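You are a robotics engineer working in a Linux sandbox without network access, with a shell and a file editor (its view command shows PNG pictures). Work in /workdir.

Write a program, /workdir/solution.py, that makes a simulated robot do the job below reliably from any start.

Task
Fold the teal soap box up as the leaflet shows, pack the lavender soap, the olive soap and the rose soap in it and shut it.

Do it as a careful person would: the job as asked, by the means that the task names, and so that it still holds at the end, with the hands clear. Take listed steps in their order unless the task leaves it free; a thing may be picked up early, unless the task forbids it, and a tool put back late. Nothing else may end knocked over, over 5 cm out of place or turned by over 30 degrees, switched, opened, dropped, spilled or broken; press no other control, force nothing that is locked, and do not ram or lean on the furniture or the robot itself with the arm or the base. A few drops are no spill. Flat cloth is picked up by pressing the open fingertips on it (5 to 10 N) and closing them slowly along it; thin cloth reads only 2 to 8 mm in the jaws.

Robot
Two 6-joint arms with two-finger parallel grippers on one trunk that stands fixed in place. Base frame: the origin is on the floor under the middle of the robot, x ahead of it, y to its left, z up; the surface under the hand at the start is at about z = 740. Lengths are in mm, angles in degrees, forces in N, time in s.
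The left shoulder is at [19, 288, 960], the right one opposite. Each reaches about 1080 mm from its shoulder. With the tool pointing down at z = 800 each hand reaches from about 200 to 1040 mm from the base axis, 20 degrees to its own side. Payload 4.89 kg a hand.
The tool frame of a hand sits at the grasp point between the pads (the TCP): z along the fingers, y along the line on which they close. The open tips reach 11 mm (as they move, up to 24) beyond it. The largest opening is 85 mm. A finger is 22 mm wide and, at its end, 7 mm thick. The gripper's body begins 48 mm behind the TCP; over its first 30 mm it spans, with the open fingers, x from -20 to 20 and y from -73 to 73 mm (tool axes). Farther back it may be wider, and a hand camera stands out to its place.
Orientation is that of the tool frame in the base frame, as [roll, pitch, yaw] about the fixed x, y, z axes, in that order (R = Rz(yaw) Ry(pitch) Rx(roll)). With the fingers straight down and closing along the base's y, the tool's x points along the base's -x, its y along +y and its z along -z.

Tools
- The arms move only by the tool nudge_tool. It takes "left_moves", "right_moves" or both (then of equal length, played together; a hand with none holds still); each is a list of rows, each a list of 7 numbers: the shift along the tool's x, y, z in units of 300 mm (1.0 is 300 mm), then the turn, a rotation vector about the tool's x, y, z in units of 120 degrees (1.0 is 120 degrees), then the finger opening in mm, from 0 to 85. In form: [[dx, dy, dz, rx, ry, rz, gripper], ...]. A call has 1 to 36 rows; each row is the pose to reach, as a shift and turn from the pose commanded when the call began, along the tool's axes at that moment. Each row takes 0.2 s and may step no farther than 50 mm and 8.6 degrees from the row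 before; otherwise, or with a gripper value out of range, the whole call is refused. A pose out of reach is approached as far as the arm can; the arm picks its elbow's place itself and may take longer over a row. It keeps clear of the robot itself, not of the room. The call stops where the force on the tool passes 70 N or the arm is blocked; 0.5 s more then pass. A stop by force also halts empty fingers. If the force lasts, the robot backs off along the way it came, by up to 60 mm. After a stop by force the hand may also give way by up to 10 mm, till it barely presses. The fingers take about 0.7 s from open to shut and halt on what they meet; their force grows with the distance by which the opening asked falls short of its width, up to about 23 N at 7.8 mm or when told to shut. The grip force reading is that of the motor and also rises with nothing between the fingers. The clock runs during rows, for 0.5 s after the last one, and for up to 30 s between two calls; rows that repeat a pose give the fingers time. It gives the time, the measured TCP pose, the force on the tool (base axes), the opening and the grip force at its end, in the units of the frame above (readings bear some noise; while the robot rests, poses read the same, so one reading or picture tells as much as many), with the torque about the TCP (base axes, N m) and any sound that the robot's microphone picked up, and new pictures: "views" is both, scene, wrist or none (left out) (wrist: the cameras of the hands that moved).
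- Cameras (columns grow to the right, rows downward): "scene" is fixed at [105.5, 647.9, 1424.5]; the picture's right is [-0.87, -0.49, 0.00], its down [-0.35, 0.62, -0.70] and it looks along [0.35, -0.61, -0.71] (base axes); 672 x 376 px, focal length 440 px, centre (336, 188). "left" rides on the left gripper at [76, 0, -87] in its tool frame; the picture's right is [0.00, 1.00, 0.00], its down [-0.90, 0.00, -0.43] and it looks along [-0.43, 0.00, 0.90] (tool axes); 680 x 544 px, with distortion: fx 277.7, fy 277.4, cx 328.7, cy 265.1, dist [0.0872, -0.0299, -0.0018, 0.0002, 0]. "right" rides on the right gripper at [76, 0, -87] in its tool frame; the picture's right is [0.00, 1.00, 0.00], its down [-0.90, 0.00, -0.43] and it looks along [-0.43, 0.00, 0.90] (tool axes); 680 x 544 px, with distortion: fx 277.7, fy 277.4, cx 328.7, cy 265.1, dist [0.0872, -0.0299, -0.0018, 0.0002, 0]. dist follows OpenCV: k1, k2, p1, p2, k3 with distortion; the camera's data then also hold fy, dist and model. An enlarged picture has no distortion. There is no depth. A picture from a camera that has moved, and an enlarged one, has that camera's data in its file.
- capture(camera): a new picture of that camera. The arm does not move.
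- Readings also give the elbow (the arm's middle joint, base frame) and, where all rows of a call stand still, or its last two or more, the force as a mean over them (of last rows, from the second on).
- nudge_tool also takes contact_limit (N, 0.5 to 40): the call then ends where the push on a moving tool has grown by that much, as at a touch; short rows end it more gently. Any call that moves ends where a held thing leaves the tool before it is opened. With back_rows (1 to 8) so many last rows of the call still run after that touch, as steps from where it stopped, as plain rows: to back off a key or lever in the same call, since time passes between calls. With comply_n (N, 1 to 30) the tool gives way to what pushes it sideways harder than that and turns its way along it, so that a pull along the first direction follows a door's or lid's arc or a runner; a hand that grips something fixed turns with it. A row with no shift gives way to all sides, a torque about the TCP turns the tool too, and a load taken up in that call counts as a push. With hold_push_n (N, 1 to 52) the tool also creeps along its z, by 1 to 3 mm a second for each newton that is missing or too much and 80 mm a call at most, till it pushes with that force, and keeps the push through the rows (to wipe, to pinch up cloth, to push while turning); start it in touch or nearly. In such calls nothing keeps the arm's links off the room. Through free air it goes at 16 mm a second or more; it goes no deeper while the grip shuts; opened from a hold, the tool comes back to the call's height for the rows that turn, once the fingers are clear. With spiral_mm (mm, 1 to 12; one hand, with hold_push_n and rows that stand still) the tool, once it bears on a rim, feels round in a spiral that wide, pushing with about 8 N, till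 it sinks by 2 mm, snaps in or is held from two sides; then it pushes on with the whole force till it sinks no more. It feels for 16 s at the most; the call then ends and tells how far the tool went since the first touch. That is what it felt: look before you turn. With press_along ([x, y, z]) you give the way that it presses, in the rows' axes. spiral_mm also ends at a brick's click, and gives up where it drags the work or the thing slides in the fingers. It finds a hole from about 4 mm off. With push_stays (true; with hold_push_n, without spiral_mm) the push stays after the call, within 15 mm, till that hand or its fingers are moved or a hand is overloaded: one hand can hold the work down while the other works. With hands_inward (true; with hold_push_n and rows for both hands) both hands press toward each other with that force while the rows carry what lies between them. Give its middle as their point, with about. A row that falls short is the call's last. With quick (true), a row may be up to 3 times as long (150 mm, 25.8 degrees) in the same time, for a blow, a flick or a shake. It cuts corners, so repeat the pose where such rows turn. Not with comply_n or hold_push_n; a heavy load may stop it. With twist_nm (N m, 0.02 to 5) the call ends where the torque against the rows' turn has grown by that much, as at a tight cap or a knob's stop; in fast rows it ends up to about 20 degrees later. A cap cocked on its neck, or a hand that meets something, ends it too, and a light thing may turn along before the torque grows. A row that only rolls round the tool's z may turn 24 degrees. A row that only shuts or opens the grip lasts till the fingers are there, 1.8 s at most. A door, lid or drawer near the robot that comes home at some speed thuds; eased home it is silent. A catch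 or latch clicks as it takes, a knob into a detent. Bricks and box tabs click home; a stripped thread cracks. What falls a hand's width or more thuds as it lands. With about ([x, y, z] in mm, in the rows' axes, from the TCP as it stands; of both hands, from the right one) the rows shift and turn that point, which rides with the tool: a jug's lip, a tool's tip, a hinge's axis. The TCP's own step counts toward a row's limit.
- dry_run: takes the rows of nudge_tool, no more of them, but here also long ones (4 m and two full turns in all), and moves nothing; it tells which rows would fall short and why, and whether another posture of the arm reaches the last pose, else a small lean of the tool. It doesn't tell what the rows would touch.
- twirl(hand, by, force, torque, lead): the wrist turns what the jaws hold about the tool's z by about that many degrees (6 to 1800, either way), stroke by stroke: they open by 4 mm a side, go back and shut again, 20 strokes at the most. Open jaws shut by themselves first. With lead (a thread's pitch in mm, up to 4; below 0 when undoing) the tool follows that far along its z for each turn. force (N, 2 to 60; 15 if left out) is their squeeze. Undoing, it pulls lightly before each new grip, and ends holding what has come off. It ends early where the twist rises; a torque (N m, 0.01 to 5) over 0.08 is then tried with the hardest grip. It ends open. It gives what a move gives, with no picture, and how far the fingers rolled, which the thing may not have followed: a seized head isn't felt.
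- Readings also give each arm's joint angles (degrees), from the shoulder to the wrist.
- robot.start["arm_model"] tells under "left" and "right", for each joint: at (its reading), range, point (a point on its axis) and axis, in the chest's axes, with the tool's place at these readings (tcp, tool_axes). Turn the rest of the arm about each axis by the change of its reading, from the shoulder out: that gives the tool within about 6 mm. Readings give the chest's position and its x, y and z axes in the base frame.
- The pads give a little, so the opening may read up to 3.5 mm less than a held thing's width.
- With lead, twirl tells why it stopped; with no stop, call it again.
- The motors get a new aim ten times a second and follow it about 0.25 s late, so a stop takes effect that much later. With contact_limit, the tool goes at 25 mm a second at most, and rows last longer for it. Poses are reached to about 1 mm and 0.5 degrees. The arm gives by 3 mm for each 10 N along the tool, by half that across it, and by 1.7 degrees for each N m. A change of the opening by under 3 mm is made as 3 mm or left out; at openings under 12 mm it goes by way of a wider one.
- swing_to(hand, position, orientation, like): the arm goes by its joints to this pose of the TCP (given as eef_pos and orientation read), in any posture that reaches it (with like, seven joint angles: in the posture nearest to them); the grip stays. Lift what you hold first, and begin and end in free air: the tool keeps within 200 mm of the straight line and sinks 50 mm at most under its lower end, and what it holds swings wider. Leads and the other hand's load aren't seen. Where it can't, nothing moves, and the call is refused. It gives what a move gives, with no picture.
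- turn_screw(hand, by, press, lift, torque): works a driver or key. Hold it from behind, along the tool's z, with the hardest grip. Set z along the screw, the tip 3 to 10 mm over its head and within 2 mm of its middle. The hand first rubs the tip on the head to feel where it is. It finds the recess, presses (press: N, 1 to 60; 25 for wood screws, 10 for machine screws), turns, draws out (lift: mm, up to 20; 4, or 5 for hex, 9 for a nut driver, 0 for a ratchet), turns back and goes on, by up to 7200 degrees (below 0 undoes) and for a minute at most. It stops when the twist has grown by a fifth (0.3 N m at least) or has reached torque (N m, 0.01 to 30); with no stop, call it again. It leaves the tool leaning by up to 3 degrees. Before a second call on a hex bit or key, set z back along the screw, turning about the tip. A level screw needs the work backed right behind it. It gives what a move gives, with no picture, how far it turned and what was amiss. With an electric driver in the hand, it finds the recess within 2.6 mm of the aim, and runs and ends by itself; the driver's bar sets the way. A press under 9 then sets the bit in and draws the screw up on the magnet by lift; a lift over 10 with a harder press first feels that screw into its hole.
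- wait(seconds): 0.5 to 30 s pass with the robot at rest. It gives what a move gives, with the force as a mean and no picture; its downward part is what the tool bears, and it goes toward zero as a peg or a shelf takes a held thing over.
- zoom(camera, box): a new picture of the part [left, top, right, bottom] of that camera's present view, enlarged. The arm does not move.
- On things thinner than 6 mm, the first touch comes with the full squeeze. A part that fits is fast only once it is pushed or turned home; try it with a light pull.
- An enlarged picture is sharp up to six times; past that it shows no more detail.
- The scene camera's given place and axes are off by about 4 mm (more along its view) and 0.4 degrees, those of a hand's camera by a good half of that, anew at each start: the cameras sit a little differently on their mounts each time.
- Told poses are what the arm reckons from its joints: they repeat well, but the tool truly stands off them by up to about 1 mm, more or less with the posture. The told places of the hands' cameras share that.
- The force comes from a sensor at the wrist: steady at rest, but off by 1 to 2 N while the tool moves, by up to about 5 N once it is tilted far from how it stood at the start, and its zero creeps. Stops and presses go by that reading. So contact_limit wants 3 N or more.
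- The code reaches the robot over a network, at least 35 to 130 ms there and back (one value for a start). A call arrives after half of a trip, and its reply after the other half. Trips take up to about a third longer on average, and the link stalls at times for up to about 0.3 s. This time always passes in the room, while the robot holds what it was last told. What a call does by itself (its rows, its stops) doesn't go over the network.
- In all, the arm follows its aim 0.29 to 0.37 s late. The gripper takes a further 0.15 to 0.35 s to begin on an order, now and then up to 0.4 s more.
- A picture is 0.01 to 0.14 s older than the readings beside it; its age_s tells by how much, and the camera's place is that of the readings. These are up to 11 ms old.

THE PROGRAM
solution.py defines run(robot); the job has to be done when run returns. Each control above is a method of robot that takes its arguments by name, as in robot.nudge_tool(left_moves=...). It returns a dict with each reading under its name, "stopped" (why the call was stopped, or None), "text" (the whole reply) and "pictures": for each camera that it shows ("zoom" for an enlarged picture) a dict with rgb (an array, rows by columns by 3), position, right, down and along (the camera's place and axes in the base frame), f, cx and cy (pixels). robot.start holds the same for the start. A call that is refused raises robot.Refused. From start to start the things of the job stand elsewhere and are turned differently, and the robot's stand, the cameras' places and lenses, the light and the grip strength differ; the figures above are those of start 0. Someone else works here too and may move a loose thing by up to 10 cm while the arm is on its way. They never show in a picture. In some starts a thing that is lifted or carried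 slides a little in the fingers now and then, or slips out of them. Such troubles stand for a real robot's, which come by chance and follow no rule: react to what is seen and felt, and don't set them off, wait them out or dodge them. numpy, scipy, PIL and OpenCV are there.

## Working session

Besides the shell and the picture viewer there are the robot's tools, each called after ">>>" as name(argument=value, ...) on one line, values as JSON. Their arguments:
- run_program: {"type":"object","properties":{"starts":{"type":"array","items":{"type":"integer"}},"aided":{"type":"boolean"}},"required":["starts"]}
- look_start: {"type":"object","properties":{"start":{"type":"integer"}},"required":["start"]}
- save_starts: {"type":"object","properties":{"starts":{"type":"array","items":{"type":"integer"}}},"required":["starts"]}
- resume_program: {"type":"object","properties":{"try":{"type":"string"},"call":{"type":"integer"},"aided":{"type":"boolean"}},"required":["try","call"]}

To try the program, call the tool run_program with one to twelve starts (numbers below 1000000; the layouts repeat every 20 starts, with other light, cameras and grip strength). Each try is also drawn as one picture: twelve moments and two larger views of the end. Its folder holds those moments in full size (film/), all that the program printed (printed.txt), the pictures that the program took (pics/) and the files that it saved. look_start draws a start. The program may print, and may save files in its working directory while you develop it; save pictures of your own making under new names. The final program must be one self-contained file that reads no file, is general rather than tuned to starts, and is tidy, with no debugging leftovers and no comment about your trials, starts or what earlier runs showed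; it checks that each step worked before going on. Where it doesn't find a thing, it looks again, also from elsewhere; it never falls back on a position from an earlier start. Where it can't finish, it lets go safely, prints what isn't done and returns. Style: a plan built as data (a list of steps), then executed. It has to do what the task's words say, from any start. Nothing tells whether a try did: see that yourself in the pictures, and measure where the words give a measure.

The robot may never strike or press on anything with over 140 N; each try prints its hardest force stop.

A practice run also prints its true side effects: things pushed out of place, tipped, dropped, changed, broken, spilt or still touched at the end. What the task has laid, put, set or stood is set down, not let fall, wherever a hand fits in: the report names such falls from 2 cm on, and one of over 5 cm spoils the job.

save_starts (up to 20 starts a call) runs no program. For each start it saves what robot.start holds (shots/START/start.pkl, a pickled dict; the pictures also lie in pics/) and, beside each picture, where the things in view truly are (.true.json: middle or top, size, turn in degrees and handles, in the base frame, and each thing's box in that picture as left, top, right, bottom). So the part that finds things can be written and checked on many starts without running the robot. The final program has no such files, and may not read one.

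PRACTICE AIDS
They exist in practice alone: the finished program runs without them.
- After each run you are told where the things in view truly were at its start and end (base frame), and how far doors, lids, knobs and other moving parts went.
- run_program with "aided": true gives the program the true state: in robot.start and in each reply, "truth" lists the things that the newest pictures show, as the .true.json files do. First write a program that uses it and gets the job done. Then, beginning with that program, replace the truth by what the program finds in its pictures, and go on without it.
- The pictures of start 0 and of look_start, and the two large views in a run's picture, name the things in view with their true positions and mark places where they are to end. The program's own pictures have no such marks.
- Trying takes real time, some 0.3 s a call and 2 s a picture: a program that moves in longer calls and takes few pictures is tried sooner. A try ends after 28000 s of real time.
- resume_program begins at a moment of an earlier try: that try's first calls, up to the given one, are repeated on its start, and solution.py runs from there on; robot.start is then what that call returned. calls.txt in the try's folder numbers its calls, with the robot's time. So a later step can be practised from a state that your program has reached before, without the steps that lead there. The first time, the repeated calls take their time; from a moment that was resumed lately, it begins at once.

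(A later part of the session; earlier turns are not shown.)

>>> run_program(starts=[53,54,55,56,57,59,60,62,66,70])

```text
start 53: the program ran to its end; ended at 991 s after 371 calls; force stops 0; side effects: none; picture: runs/048_start53/film.png
truly, at the start (base frame, mm): teal soap box middle [361.0, 157.0, 741.0], turned -19.0 degrees; lavender soap middle [344.0, -122.0, 749.0], turned 81.0 degrees; teal soap box inside top [361.0, 159.0, 743.0], turned -19.0 degrees; olive soap middle [328.0, -266.0, 749.0], turned -106.0 degrees; rose soap middle [539.0, -142.0, 749.0], turned 172.0 degrees; box leaflet middle [724.0, 51.0, 873.0], turned -88.0 degrees; teal soap box right lid wing middle [530.0, 295.0, 741.0], turned to 0.0 degrees (shut 90.0, open 0.0); teal soap box right back ear middle [509.0, 204.0, 741.0], turned to 0.0 degrees (shut 90.0, open 0.0); teal soap box right side middle [478.0, 116.0, 741.0], turned to 0.0 degrees (shut 90.0, open 0.0); teal soap box lid middle [422.0, 330.0, 741.0], turned to 0.0 degrees (shut 90.0, open 0.0); teal soap box lid flap middle [450.0, 410.0, 741.0], turned to 0.0 degrees (shut 90.0, open 0.0); teal soap box back wall middle [392.0, 246.0, 741.0], turned to -0.0 degrees (shut 90.0, open 0.0)
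truly, at the end (base frame, mm): teal soap box middle [485.0, 264.0, 741.0], turned -22.0 degrees; teal soap box wall top middle [460.0, 200.0, 787.0], turned to 88.4 degrees (shut 90.0, open 0.0); teal soap box front wall middle [459.0, 197.0, 764.0], turned to 89.3 degrees (shut 90.0, open 0.0); teal soap box inner wall middle [462.0, 204.0, 765.0], turned to 90.7 degrees (shut 90.0, open 0.0); teal soap box lid flap middle [463.0, 208.0, 766.0], turned to 85.9 degrees (shut 90.0, open 0.0); teal soap box lid middle [488.0, 270.0, 785.0], turned to 93.6 degrees (shut 90.0, open 0.0); teal soap box right lid wing middle [577.0, 232.0, 768.0], turned to 90.3 degrees (shut 90.0, open 0.0); teal soap box left lid wing middle [397.0, 304.0, 768.0], turned to 89.9 degrees (shut 90.0, open 0.0); teal soap box right side middle [580.0, 226.0, 764.0], turned to 89.6 degrees (shut 90.0, open 0.0); teal soap box left side middle [391.0, 301.0, 764.0], turned to 89.9 degrees (shut 90.0, open 0.0); teal soap box back wall middle [512.0, 331.0, 764.0], turned to 87.2 degrees (shut 90.0, open 0.0); box leaflet middle [724.0, 51.0, 873.0], turned -88.0 degrees
truly, parts that move: teal soap box right lid wing turns from 90 (shut) to 0 (open) degrees: 0 at the start, 0 to 152.5 on the way, 90.3 at the end; teal soap box right back ear turns from 90 (shut) to 0 (open) degrees: 0 at the start, -27.9 to 155.5 on the way, 89.3 at the end; teal soap box right side turns from 90 (shut) to 0 (open) degrees: 0 at the start, 0 to 146.4 on the way, 89.6 at the end; teal soap box lid turns from 90 (shut) to 0 (open) degrees: 0 at the start, -0.5 to 93.6 on the way, 93.6 at the end; teal soap box lid flap turns from 90 (shut) to 0 (open) degrees: 0 at the start, 0 to 102.6 on the way, 85.9 at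 the end; teal soap box back wall turns from 90 (shut) to 0 (open) degrees: -0 at the start, -0.1 to 90.6 on the way, 87.2 at the end; teal soap box inner wall turns from 90 (shut) to 0 (open) degrees: 0 at the start, 0 to 108.8 on the way, 90.7 at the end; teal soap box wall top turns from 90 (shut) to 0 (open) degrees: -0 at the start, -0 to 98.1 on the way, 88.4 at the end
The box is folded, packed and shut.

start 54: the program ran to its end; ended at 968 s after 365 calls; force stops 0; side effects: none; picture: runs/048_start54/film.png
truly, at the start (base frame, mm): teal soap box middle [576.0, 82.0, 741.0], turned -3.0 degrees; lavender soap middle [392.0, -198.0, 749.0], turned -109.0 degrees; teal soap box inside top [576.0, 84.0, 743.0], turned -3.0 degrees; olive soap middle [625.0, -177.0, 749.0], turned 68.0 degrees; rose soap middle [312.0, -84.0, 749.0], turned -157.0 degrees; teal soap box back wall middle [580.0, 176.0, 741.0], turned to -0.0 degrees (shut 90.0, open 0.0); teal soap box left back ear middle [457.0, 182.0, 741.0], turned to 0.0 degrees (shut 90.0, open 0.0); teal soap box lid middle [585.0, 265.0, 741.0], turned to 0.0 degrees (shut 90.0, open 0.0); teal soap box left lid wing middle [471.0, 274.0, 741.0], turned to 0.0 degrees (shut 90.0, open 0.0); teal soap box left side middle [452.0, 89.0, 741.0], turned to 0.0 degrees (shut 90.0, open 0.0); teal soap box right back ear middle [704.0, 170.0, 741.0], turned to 0.0 degrees (shut 90.0, open 0.0); teal soap box lid flap middle [589.0, 350.0, 741.0], turned to 0.0 degrees (shut 90.0, open 0.0); teal soap box right lid wing middle [699.0, 263.0, 741.0], turned to 0.0 degrees (shut 90.0, open 0.0); teal soap box front wall middle [571.0, -12.0, 741.0], turned to -0.0 degrees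 (shut 90.0, open 0.0); teal soap box right side middle [700.0, 76.0, 741.0], turned to 0.0 degrees (shut 90.0, open 0.0); teal soap box left front ear middle [447.0, -8.0, 741.0], turned to -0.0 degrees (shut 90.0, open 0.0)
truly, at the end (base frame, mm): teal soap box middle [548.0, 80.0, 741.0], turned -1.0 degrees; teal soap box wall top middle [547.0, 11.0, 787.0], turned to 87.6 degrees (shut 90.0, open 0.0); teal soap box front wall middle [547.0, 8.0, 764.0], turned to 89.3 degrees (shut 90.0, open 0.0); teal soap box inner wall middle [548.0, 15.0, 765.0], turned to 91.5 degrees (shut 90.0, open 0.0); teal soap box lid flap middle [548.0, 20.0, 766.0], turned to 85.9 degrees (shut 90.0, open 0.0); teal soap box lid middle [549.0, 87.0, 785.0], turned to 93.6 degrees (shut 90.0, open 0.0); teal soap box right lid wing middle [646.0, 83.0, 768.0], turned to 88.4 degrees (shut 90.0, open 0.0); teal soap box left lid wing middle [451.0, 86.0, 768.0], turned to 89.4 degrees (shut 90.0, open 0.0); teal soap box right side middle [650.0, 78.0, 764.0], turned to 89.5 degrees (shut 90.0, open 0.0); teal soap box left side middle [447.0, 81.0, 764.0], turned to 89.7 degrees (shut 90.0, open 0.0); teal soap box back wall middle [549.0, 153.0, 764.0], turned to 87.2 degrees (shut 90.0, open 0.0); box leaflet middle [858.0, 99.0, 873.0], turned -89.0 degrees
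truly, parts that move: teal soap box back wall turns from 90 (shut) to 0 (open) degrees: -0 at the start, -0.1 to 90.6 on the way, 87.2 at the end; teal soap box left back ear turns from 90 (shut) to 0 (open) degrees: 0 at the start, -27.9 to 154 on the way, 89.3 at the end; teal soap box lid turns from 90 (shut) to 0 (open) degrees: 0 at the start, -1 to 93.6 on the way, 93.6 at the end; teal soap box left lid wing turns from 90 (shut) to 0 (open) degrees: 0 at the start, 0 to 151.5 on the way, 89.4 at the end; teal soap box left side turns from 90 (shut) to 0 (open) degrees: 0 at the start, 0 to 146.5 on the way, 89.7 at the end; teal soap box right back ear turns from 90 (shut) to 0 (open) degrees: 0 at the start, -25.4 to 154.6 on the way, 89.3 at the end; teal soap box lid flap turns from 90 (shut) to 0 (open) degrees: 0 at the start, 0 to 103.5 on the way, 85.9 at the end; teal soap box right lid wing turns from 90 (shut) to 0 (open) degrees: 0 at the start, 0 to 149.6 on the way, 88.4 at the end
The box is folded, packed and shut.

start 55: the program ran to its end; ended at 1015 s after 384 calls; force stops 0; side effects: none; picture: runs/048_start55/film.png
truly, at the start (base frame, mm): teal soap box middle [475.0, 259.0, 741.0], turned 15.0 degrees; lavender soap middle [327.0, -66.0, 749.0], turned 169.0 degrees; teal soap box inside top [475.0, 260.0, 743.0], turned 15.0 degrees; olive soap middle [364.0, -239.0, 749.0], turned -33.0 degrees; rose soap middle [440.0, 18.0, 749.0], turned 112.0 degrees; teal soap box right back ear middle [572.0, 380.0, 741.0], turned to 0.0 degrees (shut 90.0, open 0.0); teal soap box right side middle [595.0, 290.0, 741.0], turned to 0.0 degrees (shut 90.0, open 0.0); teal soap box right lid wing middle [539.0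, 467.0, 741.0], turned to 0.0 degrees (shut 90.0, open 0.0); teal soap box right front ear middle [620.0, 196.0, 741.0], turned to -0.0 degrees (shut 90.0, open 0.0); teal soap box back wall middle [451.0, 350.0, 741.0], turned to -0.0 degrees (shut 90.0, open 0.0); box leaflet middle [785.0, 103.0, 873.0], turned -107.0 degrees; teal soap box inner wall middle [512.0, 118.0, 741.0], turned to 0.0 degrees (shut 90.0, open 0.0); teal soap box lid middle [429.0, 436.0, 741.0], turned to 0.0 degrees (shut 90.0, open 0.0); teal soap box wall top middle [506.0, 142.0, 741.0], turned to -0.0 degrees (shut 90.0, open 0.0); teal soap box front wall middle [499.0, 167.0, 741.0], turned to -0.0 degrees (shut 90.0, open 0.0); teal soap box lid flap middle [408.0, 518.0, 741.0], turned to 0.0 degrees (shut 90.0, open 0.0)
truly, at the end (base frame, mm): teal soap box middle [553.0, 200.0, 741.0], turned -6.0 degrees; teal soap box wall top middle [545.0, 132.0, 787.0], turned to 88.5 degrees (shut 90.0, open 0.0); teal soap box front wall middle [545.0, 129.0, 764.0], turned to 89.3 degrees (shut 90.0, open 0.0); teal soap box lid flap middle [546.0, 140.0, 767.0], turned to 86.2 degrees (shut 90.0, open 0.0); teal soap box inner wall middle [546.0, 136.0, 765.0], turned to 90.6 degrees (shut 90.0, open 0.0); teal soap box lid middle [554.0, 207.0, 786.0], turned to 93.3 degrees (shut 90.0, open 0.0); teal soap box right lid wing middle [650.0, 194.0, 769.0], turned to 90.4 degrees (shut 90.0, open 0.0); teal soap box left lid wing middle [457.0, 215.0, 769.0], turned to 89.7 degrees (shut 90.0, open 0.0); teal soap box right side middle [654.0, 189.0, 764.0], turned to 89.7 degrees (shut 90.0, open 0.0); teal soap box left side middle [452.0, 212.0, 764.0], turned to 89.8 degrees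 (shut 90.0, open 0.0); box leaflet middle [785.0, 103.0, 873.0], turned -107.0 degrees; teal soap box back wall middle [561.0, 272.0, 764.0], turned to 87.2 degrees (shut 90.0, open 0.0)
truly, parts that move: teal soap box right back ear turns from 90 (shut) to 0 (open) degrees: 0 at the start, -27.9 to 156.1 on the way, 89.5 at the end; teal soap box right side turns from 90 (shut) to 0 (open) degrees: 0 at the start, 0 to 146.4 on the way, 89.7 at the end; teal soap box right lid wing turns from 90 (shut) to 0 (open) degrees: 0 at the start, 0 to 152.4 on the way, 90.4 at the end; teal soap box right front ear turns from 90 (shut) to 0 (open) degrees: -0 at the start, -27.9 to 154.5 on the way, 89.6 at the end; teal soap box back wall turns from 90 (shut) to 0 (open) degrees: -0 at the start, -0.2 to 90.6 on the way, 87.2 at the end; teal soap box inner wall turns from 90 (shut) to 0 (open) degrees: 0 at the start, 0 to 109 on the way, 90.6 at the end; teal soap box lid turns from 90 (shut) to 0 (open) degrees: 0 at the start, -2.9 to 93.3 on the way, 93.3 at the end; teal soap box wall top turns from 90 (shut) to 0 (open) degrees: -0 at the start, -0 to 97.8 on the way, 88.5 at the end
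The box is folded, packed and shut.

start 56: the program ran to its end; ended at 1028 s after 399 calls; force stops 0; side effects: none; picture: runs/048_start56/film.png
truly, at the start (base frame, mm): teal soap box middle [512.0, 34.0, 741.0], turned -4.0 degrees; lavender soap middle [417.0, -161.0, 749.0], turned 152.0 degrees; teal soap box inside top [512.0, 36.0, 743.0], turned -4.0 degrees; olive soap middle [522.0, -198.0, 749.0], turned -16.0 degrees; rose soap middle [554.0, -286.0, 749.0], turned 61.0 degrees; teal soap box right lid wing middle [639.0, 211.0, 741.0], turned to 0.0 degrees (shut 90.0, open 0.0); teal soap box right back ear middle [642.0, 118.0, 741.0], turned to 0.0 degrees (shut 90.0, open 0.0); box leaflet middle [832.0, 43.0, 873.0], turned -85.0 degrees; teal soap box lid middle [525.0, 217.0, 741.0], turned to -0.0 degrees (shut 90.0, open 0.0); teal soap box back wall middle [518.0, 128.0, 741.0], turned to -0.0 degrees (shut 90.0, open 0.0); teal soap box right side middle [635.0, 25.0, 741.0], turned to 0.0 degrees (shut 90.0, open 0.0); teal soap box lid flap middle [531.0, 301.0, 741.0], turned to 0.0 degrees (shut 90.0, open 0.0); teal soap box left lid wing middle [411.0, 228.0, 741.0], turned to 0.0 degrees (shut 90.0, open 0.0); teal soap box left back ear middle [395.0, 136.0, 741.0], turned to 0.0 degrees (shut 90.0, open 0.0); teal soap box right front ear middle [628.0, -72.0, 741.0], turned to -0.0 degrees (shut 90.0, open 0.0); teal soap box inner wall middle [501.0, -111.0, 741.0], turned to 0.0 degrees (shut 90.0, open 0.0)
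truly, at the end (base frame, mm): teal soap box wall top middle [537.0, 63.0, 787.0], turned to 88.1 degrees (shut 90.0, open 0.0); teal soap box front wall middle [537.0, 59.0, 764.0], turned to 89.3 degrees (shut 90.0, open 0.0); teal soap box lid flap middle [538.0, 71.0, 767.0], turned to 86.4 degrees (shut 90.0, open 0.0); teal soap box lid middle [545.0, 138.0, 786.0], turned to 93.2 degrees (shut 90.0, open 0.0); teal soap box right lid wing middle [641.0, 125.0, 769.0], turned to 90.3 degrees (shut 90.0, open 0.0); teal soap box left lid wing middle [448.0, 146.0, 769.0], turned to 89.5 degrees (shut 90.0, open 0.0); teal soap box left side middle [443.0, 142.0, 764.0], turned to 89.4 degrees (shut 90.0, open 0.0); teal soap box right side middle [645.0, 120.0, 764.0], turned to 89.8 degrees (shut 90.0, open 0.0); teal soap box back wall middle [552.0, 203.0, 764.0], turned to 87.2 degrees (shut 90.0, open 0.0); box leaflet middle [832.0, 43.0, 873.0], turned -85.0 degrees
truly, parts that move: teal soap box right lid wing turns from 90 (shut) to 0 (open) degrees: 0 at the start, 0 to 152.6 on the way, 90.3 at the end; teal soap box right back ear turns from 90 (shut) to 0 (open) degrees: 0 at the start, -28.1 to 156.3 on the way, 89.4 at the end; teal soap box lid turns from 90 (shut) to 0 (open) degrees: -0 at the start, -1.5 to 93.2 on the way, 93.2 at the end; teal soap box back wall turns from 90 (shut) to 0 (open) degrees: -0 at the start, -0.2 to 90.6 on the way, 87.2 at the end; teal soap box right side turns from 90 (shut) to 0 (open) degrees: 0 at the start, 0 to 146.7 on the way, 89.8 at the end; teal soap box lid flap turns from 90 (shut) to 0 (open) degrees: 0 at the start, 0 to 102.9 on the way, 86.4 at the end; teal soap box left lid wing turns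 from 90 (shut) to 0 (open) degrees: 0 at the start, 0 to 152.3 on the way, 89.5 at the end; teal soap box left back ear turns from 90 (shut) to 0 (open) degrees: 0 at the start, -25.3 to 155.9 on the way, 89.5 at the end
The box is folded, packed and shut.

start 57: the program ran to its end; ended at 1008 s after 383 calls; force stops 0; side effects: none; picture: runs/048_start57/film.png
truly, at the start (base frame, mm): teal soap box middle [518.0, 233.0, 741.0], turned 30.0 degrees; teal soap box inside top [517.0, 234.0, 743.0], turned 30.0 degrees; olive soap middle [361.0, -124.0, 749.0], turned 139.0 degrees; rose soap middle [566.0, -22.0, 749.0], turned -113.0 degrees; teal soap box right side middle [625.0, 296.0, 741.0], turned to 0.0 degrees (shut 90.0, open 0.0); teal soap box right back ear middle [577.0, 376.0, 741.0], turned to 0.0 degrees (shut 90.0, open 0.0); box leaflet middle [819.0, 154.0, 873.0], turned -78.0 degrees; teal soap box left front ear middle [460.0, 87.0, 741.0], turned to -0.0 degrees (shut 90.0, open 0.0); teal soap box right front ear middle [674.0, 212.0, 741.0], turned to -0.0 degrees (shut 90.0, open 0.0); teal soap box inner wall middle [591.0, 107.0, 741.0], turned to 0.0 degrees (shut 90.0, open 0.0); teal soap box wall top middle [578.0, 129.0, 741.0], turned to -0.0 degrees (shut 90.0, open 0.0); teal soap box right lid wing middle [522.0, 451.0, 741.0], turned to 0.0 degrees (shut 90.0, open 0.0); teal soap box back wall middle [470.0, 314.0, 741.0], turned to -0.0 degrees (shut 90.0, open 0.0); teal soap box front wall middle [565.0, 152.0, 741.0], turned to -0.0 degrees (shut 90.0, open 0.0); teal soap box lid middle [425.0, 391.0, 741.0], turned to -0.0 degrees (shut 90.0, open 0.0); teal soap box left side middle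 [411.0, 170.0, 741.0], turned to 0.0 degrees (shut 90.0, open 0.0)
truly, at the end (base frame, mm): teal soap box wall top middle [545.0, 174.0, 787.0], turned to 88.1 degrees (shut 90.0, open 0.0); teal soap box front wall middle [545.0, 171.0, 764.0], turned to 89.3 degrees (shut 90.0, open 0.0); teal soap box inner wall middle [546.0, 178.0, 765.0], turned to 90.9 degrees (shut 90.0, open 0.0); teal soap box lid flap middle [546.0, 182.0, 767.0], turned to 86.0 degrees (shut 90.0, open 0.0); teal soap box lid middle [553.0, 249.0, 786.0], turned to 93.5 degrees (shut 90.0, open 0.0); teal soap box left lid wing middle [456.0, 257.0, 769.0], turned to 88.1 degrees (shut 90.0, open 0.0); teal soap box left side middle [451.0, 253.0, 764.0], turned to 89.6 degrees (shut 90.0, open 0.0); teal soap box right side middle [653.0, 232.0, 764.0], turned to 89.7 degrees (shut 90.0, open 0.0); teal soap box back wall middle [560.0, 315.0, 764.0], turned to 87.2 degrees (shut 90.0, open 0.0); box leaflet middle [819.0, 154.0, 873.0], turned -78.0 degrees
truly, parts that move: teal soap box right side turns from 90 (shut) to 0 (open) degrees: 0 at the start, 0 to 147.2 on the way, 89.7 at the end; teal soap box right back ear turns from 90 (shut) to 0 (open) degrees: 0 at the start, -30.6 to 153.6 on the way, 89.4 at the end; teal soap box left front ear turns from 90 (shut) to 0 (open) degrees: -0 at the start, -28.8 to 154.3 on the way, 89.6 at the end; teal soap box right front ear turns from 90 (shut) to 0 (open) degrees: -0 at the start, -30.7 to 155.3 on the way, 89.6 at the end; teal soap box inner wall turns from 90 (shut) to 0 (open) degrees: 0 at the start, 0 to 109.4 on the way, 90.9 at the end; teal soap box wall top turns from 90 (shut) to 0 (open) degrees: -0 at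 the start, -0 to 98.3 on the way, 88.1 at the end; teal soap box right lid wing turns from 90 (shut) to 0 (open) degrees: 0 at the start, 0 to 155.1 on the way, 92.1 at the end; teal soap box back wall turns from 90 (shut) to 0 (open) degrees: -0 at the start, -0.4 to 90.6 on the way, 87.2 at the end
The box is folded, packed and shut.

start 59: the program ran to its end; ended at 967 s after 372 calls; force stops 0; side effects: none; picture: runs/048_start59/film.png
truly, at the start (base frame, mm): teal soap box middle [449.0, 138.0, 741.0], turned 19.0 degrees; lavender soap middle [373.0, -92.0, 749.0], turned 35.0 degrees; teal soap box inside top [449.0, 140.0, 743.0], turned 19.0 degrees; olive soap middle [479.0, -172.0, 749.0], turned 138.0 degrees; rose soap middle [599.0, -229.0, 749.0], turned 71.0 degrees; box leaflet middle [789.0, 78.0, 873.0], turned -95.0 degrees; teal soap box right side middle [567.0, 178.0, 741.0], turned to 0.0 degrees (shut 90.0, open 0.0); teal soap box right front ear middle [598.0, 87.0, 741.0], turned to -0.0 degrees (shut 90.0, open 0.0); teal soap box right back ear middle [536.0, 267.0, 741.0], turned to 0.0 degrees (shut 90.0, open 0.0); teal soap box front wall middle [480.0, 49.0, 741.0], turned to -0.0 degrees (shut 90.0, open 0.0); teal soap box wall top middle [488.0, 24.0, 741.0], turned to -0.0 degrees (shut 90.0, open 0.0); teal soap box inner wall middle [496.0, 0.0, 741.0], turned to 0.0 degrees (shut 90.0, open 0.0); teal soap box back wall middle [418.0, 227.0, 741.0], turned to -0.0 degrees (shut 90.0, open 0.0); teal soap box right lid wing middle [496.0, 351.0, 741.0], turned to 0.0 degrees (shut 90.0, open 0.0); teal soap box lid middle [390.0, 311.0, 741.0], turned to 0.0 degrees (shut 90.0, open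 0.0); teal soap box left side middle [332.0, 98.0, 741.0], turned to 0.0 degrees (shut 90.0, open 0.0)
truly, at the end (base frame, mm): teal soap box wall top middle [545.0, 116.0, 787.0], turned to 86.9 degrees (shut 90.0, open 0.0); teal soap box front wall middle [545.0, 113.0, 764.0], turned to 89.3 degrees (shut 90.0, open 0.0); teal soap box lid flap middle [546.0, 124.0, 767.0], turned to 86.4 degrees (shut 90.0, open 0.0); teal soap box inner wall middle [546.0, 120.0, 765.0], turned to 92.1 degrees (shut 90.0, open 0.0); teal soap box lid middle [553.0, 191.0, 786.0], turned to 93.1 degrees (shut 90.0, open 0.0); teal soap box right lid wing middle [649.0, 178.0, 769.0], turned to 90.4 degrees (shut 90.0, open 0.0); teal soap box left lid wing middle [457.0, 199.0, 769.0], turned to 89.8 degrees (shut 90.0, open 0.0); teal soap box right side middle [654.0, 173.0, 764.0], turned to 89.5 degrees (shut 90.0, open 0.0); teal soap box left side middle [451.0, 195.0, 764.0], turned to 89.2 degrees (shut 90.0, open 0.0); box leaflet middle [789.0, 78.0, 873.0], turned -95.0 degrees; teal soap box back wall middle [561.0, 257.0, 764.0], turned to 87.2 degrees (shut 90.0, open 0.0)
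truly, parts that move: teal soap box right side turns from 90 (shut) to 0 (open) degrees: 0 at the start, 0 to 148.2 on the way, 89.5 at the end; teal soap box right front ear turns from 90 (shut) to 0 (open) degrees: -0 at the start, -34.8 to 153.6 on the way, 89.6 at the end; teal soap box right back ear turns from 90 (shut) to 0 (open) degrees: 0 at the start, -34.7 to 155.3 on the way, 89.3 at the end; teal soap box front wall turns from 90 (shut) to 0 (open) degrees: -0 at the start, -0 to 90.6 on the way, 89.3 at the end; teal soap box wall top turns from 90 (shut) to 0 (open) degrees: -0 at the start, -0 to 98 on the way, 86.9 at the end; teal soap box inner wall turns from 90 (shut) to 0 (open) degrees: 0 at the start, 0 to 105.7 on the way, 92.1 at the end; teal soap box back wall turns from 90 (shut) to 0 (open) degrees: -0 at the start, -0.1 to 90.6 on the way, 87.2 at the end; teal soap box right lid wing turns from 90 (shut) to 0 (open) degrees: 0 at the start, 0 to 152.8 on the way, 90.4 at the end
The box is folded, packed and shut.

start 60: the program ran to its end; ended at 1003 s after 391 calls; force stops 0; side effects: none; picture: runs/048_start60/film.png
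truly, at the start (base frame, mm): teal soap box middle [487.0, 75.0, 741.0], turned 23.0 degrees; lavender soap middle [477.0, -227.0, 749.0], turned 165.0 degrees; teal soap box inside top [486.0, 77.0, 743.0], turned 23.0 degrees; olive soap middle [619.0, -219.0, 749.0], turned 57.0 degrees; rose soap middle [568.0, -321.0, 749.0], turned 32.0 degrees; box leaflet middle [797.0, 81.0, 873.0], turned -85.0 degrees; teal soap box right side middle [601.0, 123.0, 741.0], turned to 0.0 degrees (shut 90.0, open 0.0); teal soap box right front ear middle [638.0, 34.0, 741.0], turned to -0.0 degrees (shut 90.0, open 0.0); teal soap box right back ear middle [565.0, 209.0, 741.0], turned to 0.0 degrees (shut 90.0, open 0.0); teal soap box front wall middle [523.0, -12.0, 741.0], turned to -0.0 degrees (shut 90.0, open 0.0); teal soap box wall top middle [533.0, -36.0, 741.0], turned to -0.0 degrees (shut 90.0, open 0.0); teal soap box back wall middle [450.0, 162.0, 741.0], turned to -0.0 degrees (shut 90.0, open 0.0); teal soap box inner wall middle [543.0, -59.0, 741.0], turned to 0.0 degrees (shut 90.0, open 0.0); teal soap box right lid wing middle [520.0, 291.0, 741.0], turned to 0.0 degrees (shut 90.0, open 0.0); teal soap box lid middle [416.0, 244.0, 741.0], turned to 0.0 degrees (shut 90.0, open 0.0); teal soap box left side middle [372.0, 27.0, 741.0], turned to 0.0 degrees (shut 90.0, open 0.0)
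truly, at the end (base frame, mm): teal soap box middle [451.0, -48.0, 741.0], turned -7.0 degrees; teal soap box wall top middle [443.0, -116.0, 787.0], turned to 87.9 degrees (shut 90.0, open 0.0); teal soap box front wall middle [443.0, -119.0, 764.0], turned to 89.3 degrees (shut 90.0, open 0.0); teal soap box lid flap middle [444.0, -108.0, 767.0], turned to 86.2 degrees (shut 90.0, open 0.0); teal soap box inner wall middle [443.0, -112.0, 765.0], turned to 91.2 degrees (shut 90.0, open 0.0); teal soap box lid middle [452.0, -41.0, 786.0], turned to 93.3 degrees (shut 90.0, open 0.0); teal soap box right lid wing middle [547.0, -54.0, 769.0], turned to 91.2 degrees (shut 90.0, open 0.0); teal soap box left lid wing middle [355.0, -32.0, 769.0], turned to 89.6 degrees (shut 90.0, open 0.0); teal soap box left side middle [350.0, -36.0, 764.0], turned to 89.2 degrees (shut 90.0, open 0.0); teal soap box right side middle [552.0, -59.0, 764.0], turned to 89.4 degrees (shut 90.0, open 0.0); teal soap box back wall middle [459.0, 24.0, 764.0], turned to 87.2 degrees (shut 90.0, open 0.0); box leaflet middle [797.0, 81.0, 873.0], turned -85.0 degrees
truly, parts that move: teal soap box right side turns from 90 (shut) to 0 (open) degrees: 0 at the start, 0 to 147.7 on the way, 89.4 at the end; teal soap box right front ear turns from 90 (shut) to 0 (open) degrees: -0 at the start, -32.5 to 153.7 on the way, 89.6 at the end; teal soap box right back ear turns from 90 (shut) to 0 (open) degrees: 0 at the start, -32.4 to 153 on the way, 89.3 at the end; teal soap box front wall turns from 90 (shut) to 0 (open) degrees: -0 at the start, -0 to 90.6 on the way, 89.3 at the end; teal soap box wall top turns from 90 (shut) to 0 (open) degrees: -0 at the start, -0 to 98.4 on the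 way, 87.9 at the end; teal soap box back wall turns from 90 (shut) to 0 (open) degrees: -0 at the start, -0.2 to 90.6 on the way, 87.2 at the end; teal soap box inner wall turns from 90 (shut) to 0 (open) degrees: 0 at the start, 0 to 108.7 on the way, 91.2 at the end; teal soap box right lid wing turns from 90 (shut) to 0 (open) degrees: 0 at the start, 0 to 154.1 on the way, 91.2 at the end
The box is folded, packed and shut.

start 62: the program ran to its end; ended at 966 s after 360 calls; force stops 0; side effects: none; picture: runs/048_start62/film.png
truly, at the start (base frame, mm): teal soap box middle [582.0, 191.0, 741.0], turned -32.0 degrees; lavender soap middle [459.0, -95.0, 749.0], turned 18.0 degrees; teal soap box inside top [583.0, 192.0, 743.0], turned -32.0 degrees; olive soap middle [609.0, -99.0, 749.0], turned 163.0 degrees; rose soap middle [745.0, -104.0, 749.0], turned 99.0 degrees; teal soap box back wall middle [632.0, 271.0, 741.0], turned to -0.0 degrees (shut 90.0, open 0.0); teal soap box right back ear middle [737.0, 204.0, 741.0], turned to 0.0 degrees (shut 90.0, open 0.0); teal soap box right side middle [687.0, 125.0, 741.0], turned to 0.0 degrees (shut 90.0, open 0.0); teal soap box lid middle [680.0, 346.0, 741.0], turned to -0.0 degrees (shut 90.0, open 0.0); teal soap box right front ear middle [636.0, 43.0, 741.0], turned to -0.0 degrees (shut 90.0, open 0.0); teal soap box right lid wing middle [778.0, 288.0, 741.0], turned to 0.0 degrees (shut 90.0, open 0.0); teal soap box front wall middle [532.0, 111.0, 741.0], turned to -0.0 degrees (shut 90.0, open 0.0); teal soap box left back ear middle [527.0, 336.0, 741.0], turned to 0.0 degrees (shut 90.0, open 0.0); teal soap box left side middle [477.0, 257.0, 741.0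], turned to 0.0 degrees (shut 90.0, open 0.0); teal soap box wall top middle [518.0, 89.0, 741.0], turned to -0.0 degrees (shut 90.0, open 0.0); teal soap box left lid wing middle [585.0, 409.0, 741.0], turned to 0.0 degrees (shut 90.0, open 0.0)
truly, at the end (base frame, mm): teal soap box wall top middle [591.0, 105.0, 787.0], turned to 87.3 degrees (shut 90.0, open 0.0); teal soap box front wall middle [591.0, 102.0, 764.0], turned to 89.3 degrees (shut 90.0, open 0.0); teal soap box lid flap middle [592.0, 113.0, 767.0], turned to 86.3 degrees (shut 90.0, open 0.0); teal soap box inner wall middle [592.0, 109.0, 765.0], turned to 91.8 degrees (shut 90.0, open 0.0); teal soap box lid middle [601.0, 180.0, 786.0], turned to 93.3 degrees (shut 90.0, open 0.0); teal soap box right lid wing middle [697.0, 164.0, 769.0], turned to 90.1 degrees (shut 90.0, open 0.0); teal soap box left lid wing middle [505.0, 190.0, 769.0], turned to 89.7 degrees (shut 90.0, open 0.0); teal soap box right side middle [701.0, 159.0, 764.0], turned to 89.2 degrees (shut 90.0, open 0.0); teal soap box left side middle [499.0, 186.0, 764.0], turned to 89.3 degrees (shut 90.0, open 0.0); teal soap box back wall middle [610.0, 245.0, 764.0], turned to 87.2 degrees (shut 90.0, open 0.0); box leaflet middle [944.0, 181.0, 873.0], turned -93.0 degrees
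truly, parts that move: teal soap box back wall turns from 90 (shut) to 0 (open) degrees: -0 at the start, -0.1 to 90.6 on the way, 87.2 at the end; teal soap box right back ear turns from 90 (shut) to 0 (open) degrees: 0 at the start, -26.4 to 155.6 on the way, 89.3 at the end; teal soap box right side turns from 90 (shut) to 0 (open) degrees: 0 at the start, 0 to 145.5 on the way, 89.2 at the end; teal soap box lid turns from 90 (shut) to 0 (open) degrees: -0 at the start, -3.7 to 93.3 on the way, 93.3 at the end; teal soap box right front ear turns from 90 (shut) to 0 (open) degrees: -0 at the start, -26.5 to 153.9 on the way, 89.6 at the end; teal soap box right lid wing turns from 90 (shut) to 0 (open) degrees: 0 at the start, 0 to 152.1 on the way, 90.1 at the end; teal soap box front wall turns from 90 (shut) to 0 (open) degrees: -0 at the start, -0 to 90.6 on the way, 89.3 at the end; teal soap box left back ear turns from 90 (shut) to 0 (open) degrees: 0 at the start, -27.9 to 153.4 on the way, 89.3 at the end
The box is folded, packed and shut.

start 66: the program ran to its end; ended at 983 s after 372 calls; force stops 0; side effects: none; picture: runs/048_start66/film.png
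truly, at the start (base frame, mm): teal soap box middle [522.0, 85.0, 741.0], turned -18.0 degrees; lavender soap middle [437.0, -147.0, 749.0], turned 102.0 degrees; teal soap box inside top [522.0, 87.0, 743.0], turned -18.0 degrees; olive soap middle [412.0, -274.0, 749.0], turned -109.0 degrees; rose soap middle [636.0, -92.0, 749.0], turned 17.0 degrees; teal soap box back wall middle [550.0, 175.0, 741.0], turned to -0.0 degrees (shut 90.0, open 0.0); teal soap box lid middle [578.0, 260.0, 741.0], turned to -0.0 degrees (shut 90.0, open 0.0); teal soap box left back ear middle [432.0, 212.0, 741.0], turned to 0.0 degrees (shut 90.0, open 0.0); teal soap box left lid wing middle [470.0, 297.0, 741.0], turned to 0.0 degrees (shut 90.0, open 0.0); teal soap box left side middle [403.0, 123.0, 741.0], turned to 0.0 degrees (shut 90.0, open 0.0); teal soap box right back ear middle [668.0, 136.0, 741.0], turned to 0.0 degrees (shut 90.0, open 0.0); teal soap box lid flap middle [603.0, 340.0, 741.0], turned to 0.0 degrees (shut 90.0, open 0.0); teal soap box right lid wing middle [687.0, 228.0, 741.0], turned to 0.0 degrees (shut 90.0, open 0.0); teal soap box right side middle [640.0, 47.0, 741.0], turned to 0.0 degrees (shut 90.0, open 0.0); teal soap box right front ear middle [610.0, -45.0, 741.0], turned to -0.0 degrees (shut 90.0, open 0.0); teal soap box inner wall middle [477.0, -54.0, 741.0], turned to 0.0 degrees (shut 90.0, open 0.0)
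truly, at the end (base frame, mm): teal soap box wall top middle [557.0, -6.0, 786.0], turned to 92.9 degrees (shut 90.0, open 0.0); teal soap box front wall middle [558.0, -9.0, 764.0], turned to 89.4 degrees (shut 90.0, open 0.0); teal soap box lid flap middle [557.0, 2.0, 766.0], turned to 85.8 degrees (shut 90.0, open 0.0); teal soap box lid middle [550.0, 69.0, 785.0], turned to 93.8 degrees (shut 90.0, open 0.0); teal soap box right lid wing middle [647.0, 76.0, 768.0], turned to 89.9 degrees (shut 90.0, open 0.0); teal soap box right side middle [652.0, 72.0, 764.0], turned to 89.6 degrees (shut 90.0, open 0.0); teal soap box left lid wing middle [454.0, 57.0, 768.0], turned to 90.1 degrees (shut 90.0, open 0.0); teal soap box left side middle [450.0, 53.0, 764.0], turned to 89.6 degrees (shut 90.0, open 0.0); teal soap box back wall middle [544.0, 134.0, 764.0], turned to 87.2 degrees (shut 90.0, open 0.0); box leaflet middle [828.0, 243.0, 873.0], turned -103.0 degrees
truly, parts that move: teal soap box back wall turns from 90 (shut) to 0 (open) degrees: -0 at the start, -0.2 to 90.6 on the way, 87.2 at the end; teal soap box lid turns from 90 (shut) to 0 (open) degrees: -0 at the start, -0.9 to 93.8 on the way, 93.8 at the end; teal soap box left back ear turns from 90 (shut) to 0 (open) degrees: 0 at the start, -27.9 to 153.7 on the way, 89.3 at the end; teal soap box left lid wing turns from 90 (shut) to 0 (open) degrees: 0 at the start, 0 to 152.6 on the way, 90.1 at the end; teal soap box left side turns from 90 (shut) to 0 (open) degrees: 0 at the start, 0 to 146.6 on the way, 89.6 at the end; teal soap box right back ear turns from 90 (shut) to 0 (open) degrees: 0 at the start, -27.9 to 154.8 on the way, 89.3 at the end; teal soap box lid flap turns from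 90 (shut) to 0 (open) degrees: 0 at the start, 0 to 106.5 on the way, 85.8 at the end; teal soap box right lid wing turns from 90 (shut) to 0 (open) degrees: 0 at the start, 0 to 151.8 on the way, 89.9 at the end
The box is folded, packed and shut.

start 70: the program ran to its end; ended at 934 s after 371 calls; force stops 0; side effects: none; picture: runs/048_start70/film.png
truly, at the start (base frame, mm): teal soap box middle [445.0, -35.0, 741.0], turned -1.0 degrees; lavender soap middle [360.0, -290.0, 749.0], turned 50.0 degrees; teal soap box inside top [445.0, -33.0, 743.0], turned -1.0 degrees; olive soap middle [610.0, -320.0, 749.0], turned 108.0 degrees; rose soap middle [611.0, -222.0, 749.0], turned -158.0 degrees; box leaflet middle [745.0, 173.0, 873.0], turned -97.0 degrees; teal soap box right back ear middle [570.0, 58.0, 741.0], turned to 0.0 degrees (shut 90.0, open 0.0); teal soap box right lid wing middle [561.0, 150.0, 741.0], turned to 0.0 degrees (shut 90.0, open 0.0); teal soap box back wall middle [446.0, 59.0, 741.0], turned to -0.0 degrees (shut 90.0, open 0.0); teal soap box lid middle [447.0, 148.0, 741.0], turned to -0.0 degrees (shut 90.0, open 0.0); teal soap box right side middle [570.0, -36.0, 741.0], turned to 0.0 degrees (shut 90.0, open 0.0); teal soap box lid flap middle [448.0, 233.0, 741.0], turned to 0.0 degrees (shut 90.0, open 0.0); teal soap box right front ear middle [569.0, -133.0, 741.0], turned to -0.0 degrees (shut 90.0, open 0.0); teal soap box left lid wing middle [333.0, 152.0, 741.0], turned to 0.0 degrees (shut 90.0, open 0.0); teal soap box left back ear middle [322.0, 60.0, 741.0], turned to 0.0 degrees (shut 90.0, open 0.0); teal soap box front wall middle [445.0, -129.0, 741.0], turned to -0.0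 degrees (shut 90.0, open 0.0)
truly, at the end (base frame, mm): teal soap box wall top middle [431.0, -135.0, 787.0], turned to 88.4 degrees (shut 90.0, open 0.0); teal soap box front wall middle [431.0, -138.0, 764.0], turned to 89.3 degrees (shut 90.0, open 0.0); teal soap box inner wall middle [431.0, -131.0, 765.0], turned to 90.7 degrees (shut 90.0, open 0.0); teal soap box lid flap middle [431.0, -126.0, 766.0], turned to 86.0 degrees (shut 90.0, open 0.0); teal soap box lid middle [430.0, -59.0, 786.0], turned to 93.5 degrees (shut 90.0, open 0.0); teal soap box right lid wing middle [527.0, -60.0, 769.0], turned to 90.3 degrees (shut 90.0, open 0.0); teal soap box left lid wing middle [333.0, -63.0, 769.0], turned to 90.1 degrees (shut 90.0, open 0.0); teal soap box right side middle [532.0, -65.0, 764.0], turned to 89.4 degrees (shut 90.0, open 0.0); teal soap box left side middle [329.0, -68.0, 764.0], turned to 90.0 degrees (shut 90.0, open 0.0); teal soap box back wall middle [429.0, 6.0, 764.0], turned to 87.2 degrees (shut 90.0, open 0.0); box leaflet middle [745.0, 173.0, 873.0], turned -97.0 degrees
truly, parts that move: teal soap box right back ear turns from 90 (shut) to 0 (open) degrees: 0 at the start, -27.9 to 155.3 on the way, 89.3 at the end; teal soap box right lid wing turns from 90 (shut) to 0 (open) degrees: 0 at the start, 0 to 152.5 on the way, 90.3 at the end; teal soap box back wall turns from 90 (shut) to 0 (open) degrees: -0 at the start, -0.1 to 90.6 on the way, 87.2 at the end; teal soap box lid turns from 90 (shut) to 0 (open) degrees: -0 at the start, -0 to 93.5 on the way, 93.5 at the end; teal soap box right side turns from 90 (shut) to 0 (open) degrees: 0 at the start, 0 to 146.5 on the way, 89.4 at the end; teal soap box lid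 flap turns from 90 (shut) to 0 (open) degrees: 0 at the start, 0 to 104.8 on the way, 86 at the end; teal soap box right front ear turns from 90 (shut) to 0 (open) degrees: -0 at the start, -27.9 to 153.6 on the way, 89.6 at the end; teal soap box left lid wing turns from 90 (shut) to 0 (open) degrees: 0 at the start, 0 to 155.3 on the way, 90.1 at the end
The box is folded, packed and shut.
```

```bash
cd /workdir; ls runs/048_start53 runs/048_start53/pics | head -30; ls runs/048_start53/pics | tail -12; ls runs/048_start53/film; for d in runs/048_*; do echo $d $(grep -c "held thing" $d/calls.txt) $(cat $d/printed.txt); done; tail -5 runs/048_start53/calls.txt
```

```text
runs/048_start53:
calls.txt
film
film.png
pics
printed.txt
solution.py

runs/048_start53/pics:
000_left.json
000_left.png
000_right.json
000_right.png
000_scene.json
000_scene.png
003_left.json
003_left.png
004_right.json
004_right.png
007_left.json
007_left.png
008_right.json
008_right.png
010_left.json
010_left.png
011_right.json
011_right.png
014_left.json
014_left.png
015_right.json
396_left.json
396_left.png
397_right.json
397_right.png
415_left.json
415_left.png
416_right.json
416_right.png
423_left.json
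423_left.png
424_right.json
424_right.png
00_0s.png
01_43s.png
02_71s.png
03_114s.png
04_170s.png
05_242s.png
06_304s.png
07_434s.png
08_605s.png
09_789s.png
10_880s.png
11_991s.png
runs/048_start53 0 The box is folded, packed and shut.
runs/048_start54 0 The box is folded, packed and shut.
runs/048_start55 0 The box is folded, packed and shut.
runs/048_start56 0 The box is folded, packed and shut.
runs/048_start57 0 The box is folded, packed and shut.
runs/048_start59 0 The box is folded, packed and shut.
runs/048_start60 0 The box is folded, packed and shut.
runs/048_start62 0 The box is folded, packed and shut.
runs/048_start66 0 The box is folded, packed and shut.
runs/048_start70 0 The box is folded, packed and shut.
367 972.5 s nudge_tool
368 974.7 s nudge_tool
369 990.3 s wait
370 990.4 s capture
371 990.5 s capture
```

```bash
cd /workdir && cat > dev/sheet.py <<'E'
import sys,glob,os
from PIL import Image,ImageDraw
ds=sorted(glob.glob('/workdir/runs/%s_*'%sys.argv[1]))
W,H=272,150
im=Image.new('RGB',(W*4,H*((len(ds)+1)//2)))
for i,d in enumerate(ds):
    r=sorted(glob.glob(d+'/pics/*_right.png'))
    for k,f in enumerate((r[-3],r[-1])):
        t=Image.open(f).convert('RGB').crop((70,20,610,320)).resize((W,H)); ImageDraw.Draw(t).text((3,3),d[-2:],fill='red')
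        im.paste(t,(W*(2*(i%2)+k),H*(i//2)))
im.save('/tmp/sheet.png')
E
python3 dev/sheet.py 048
```

```text
(no output)
```

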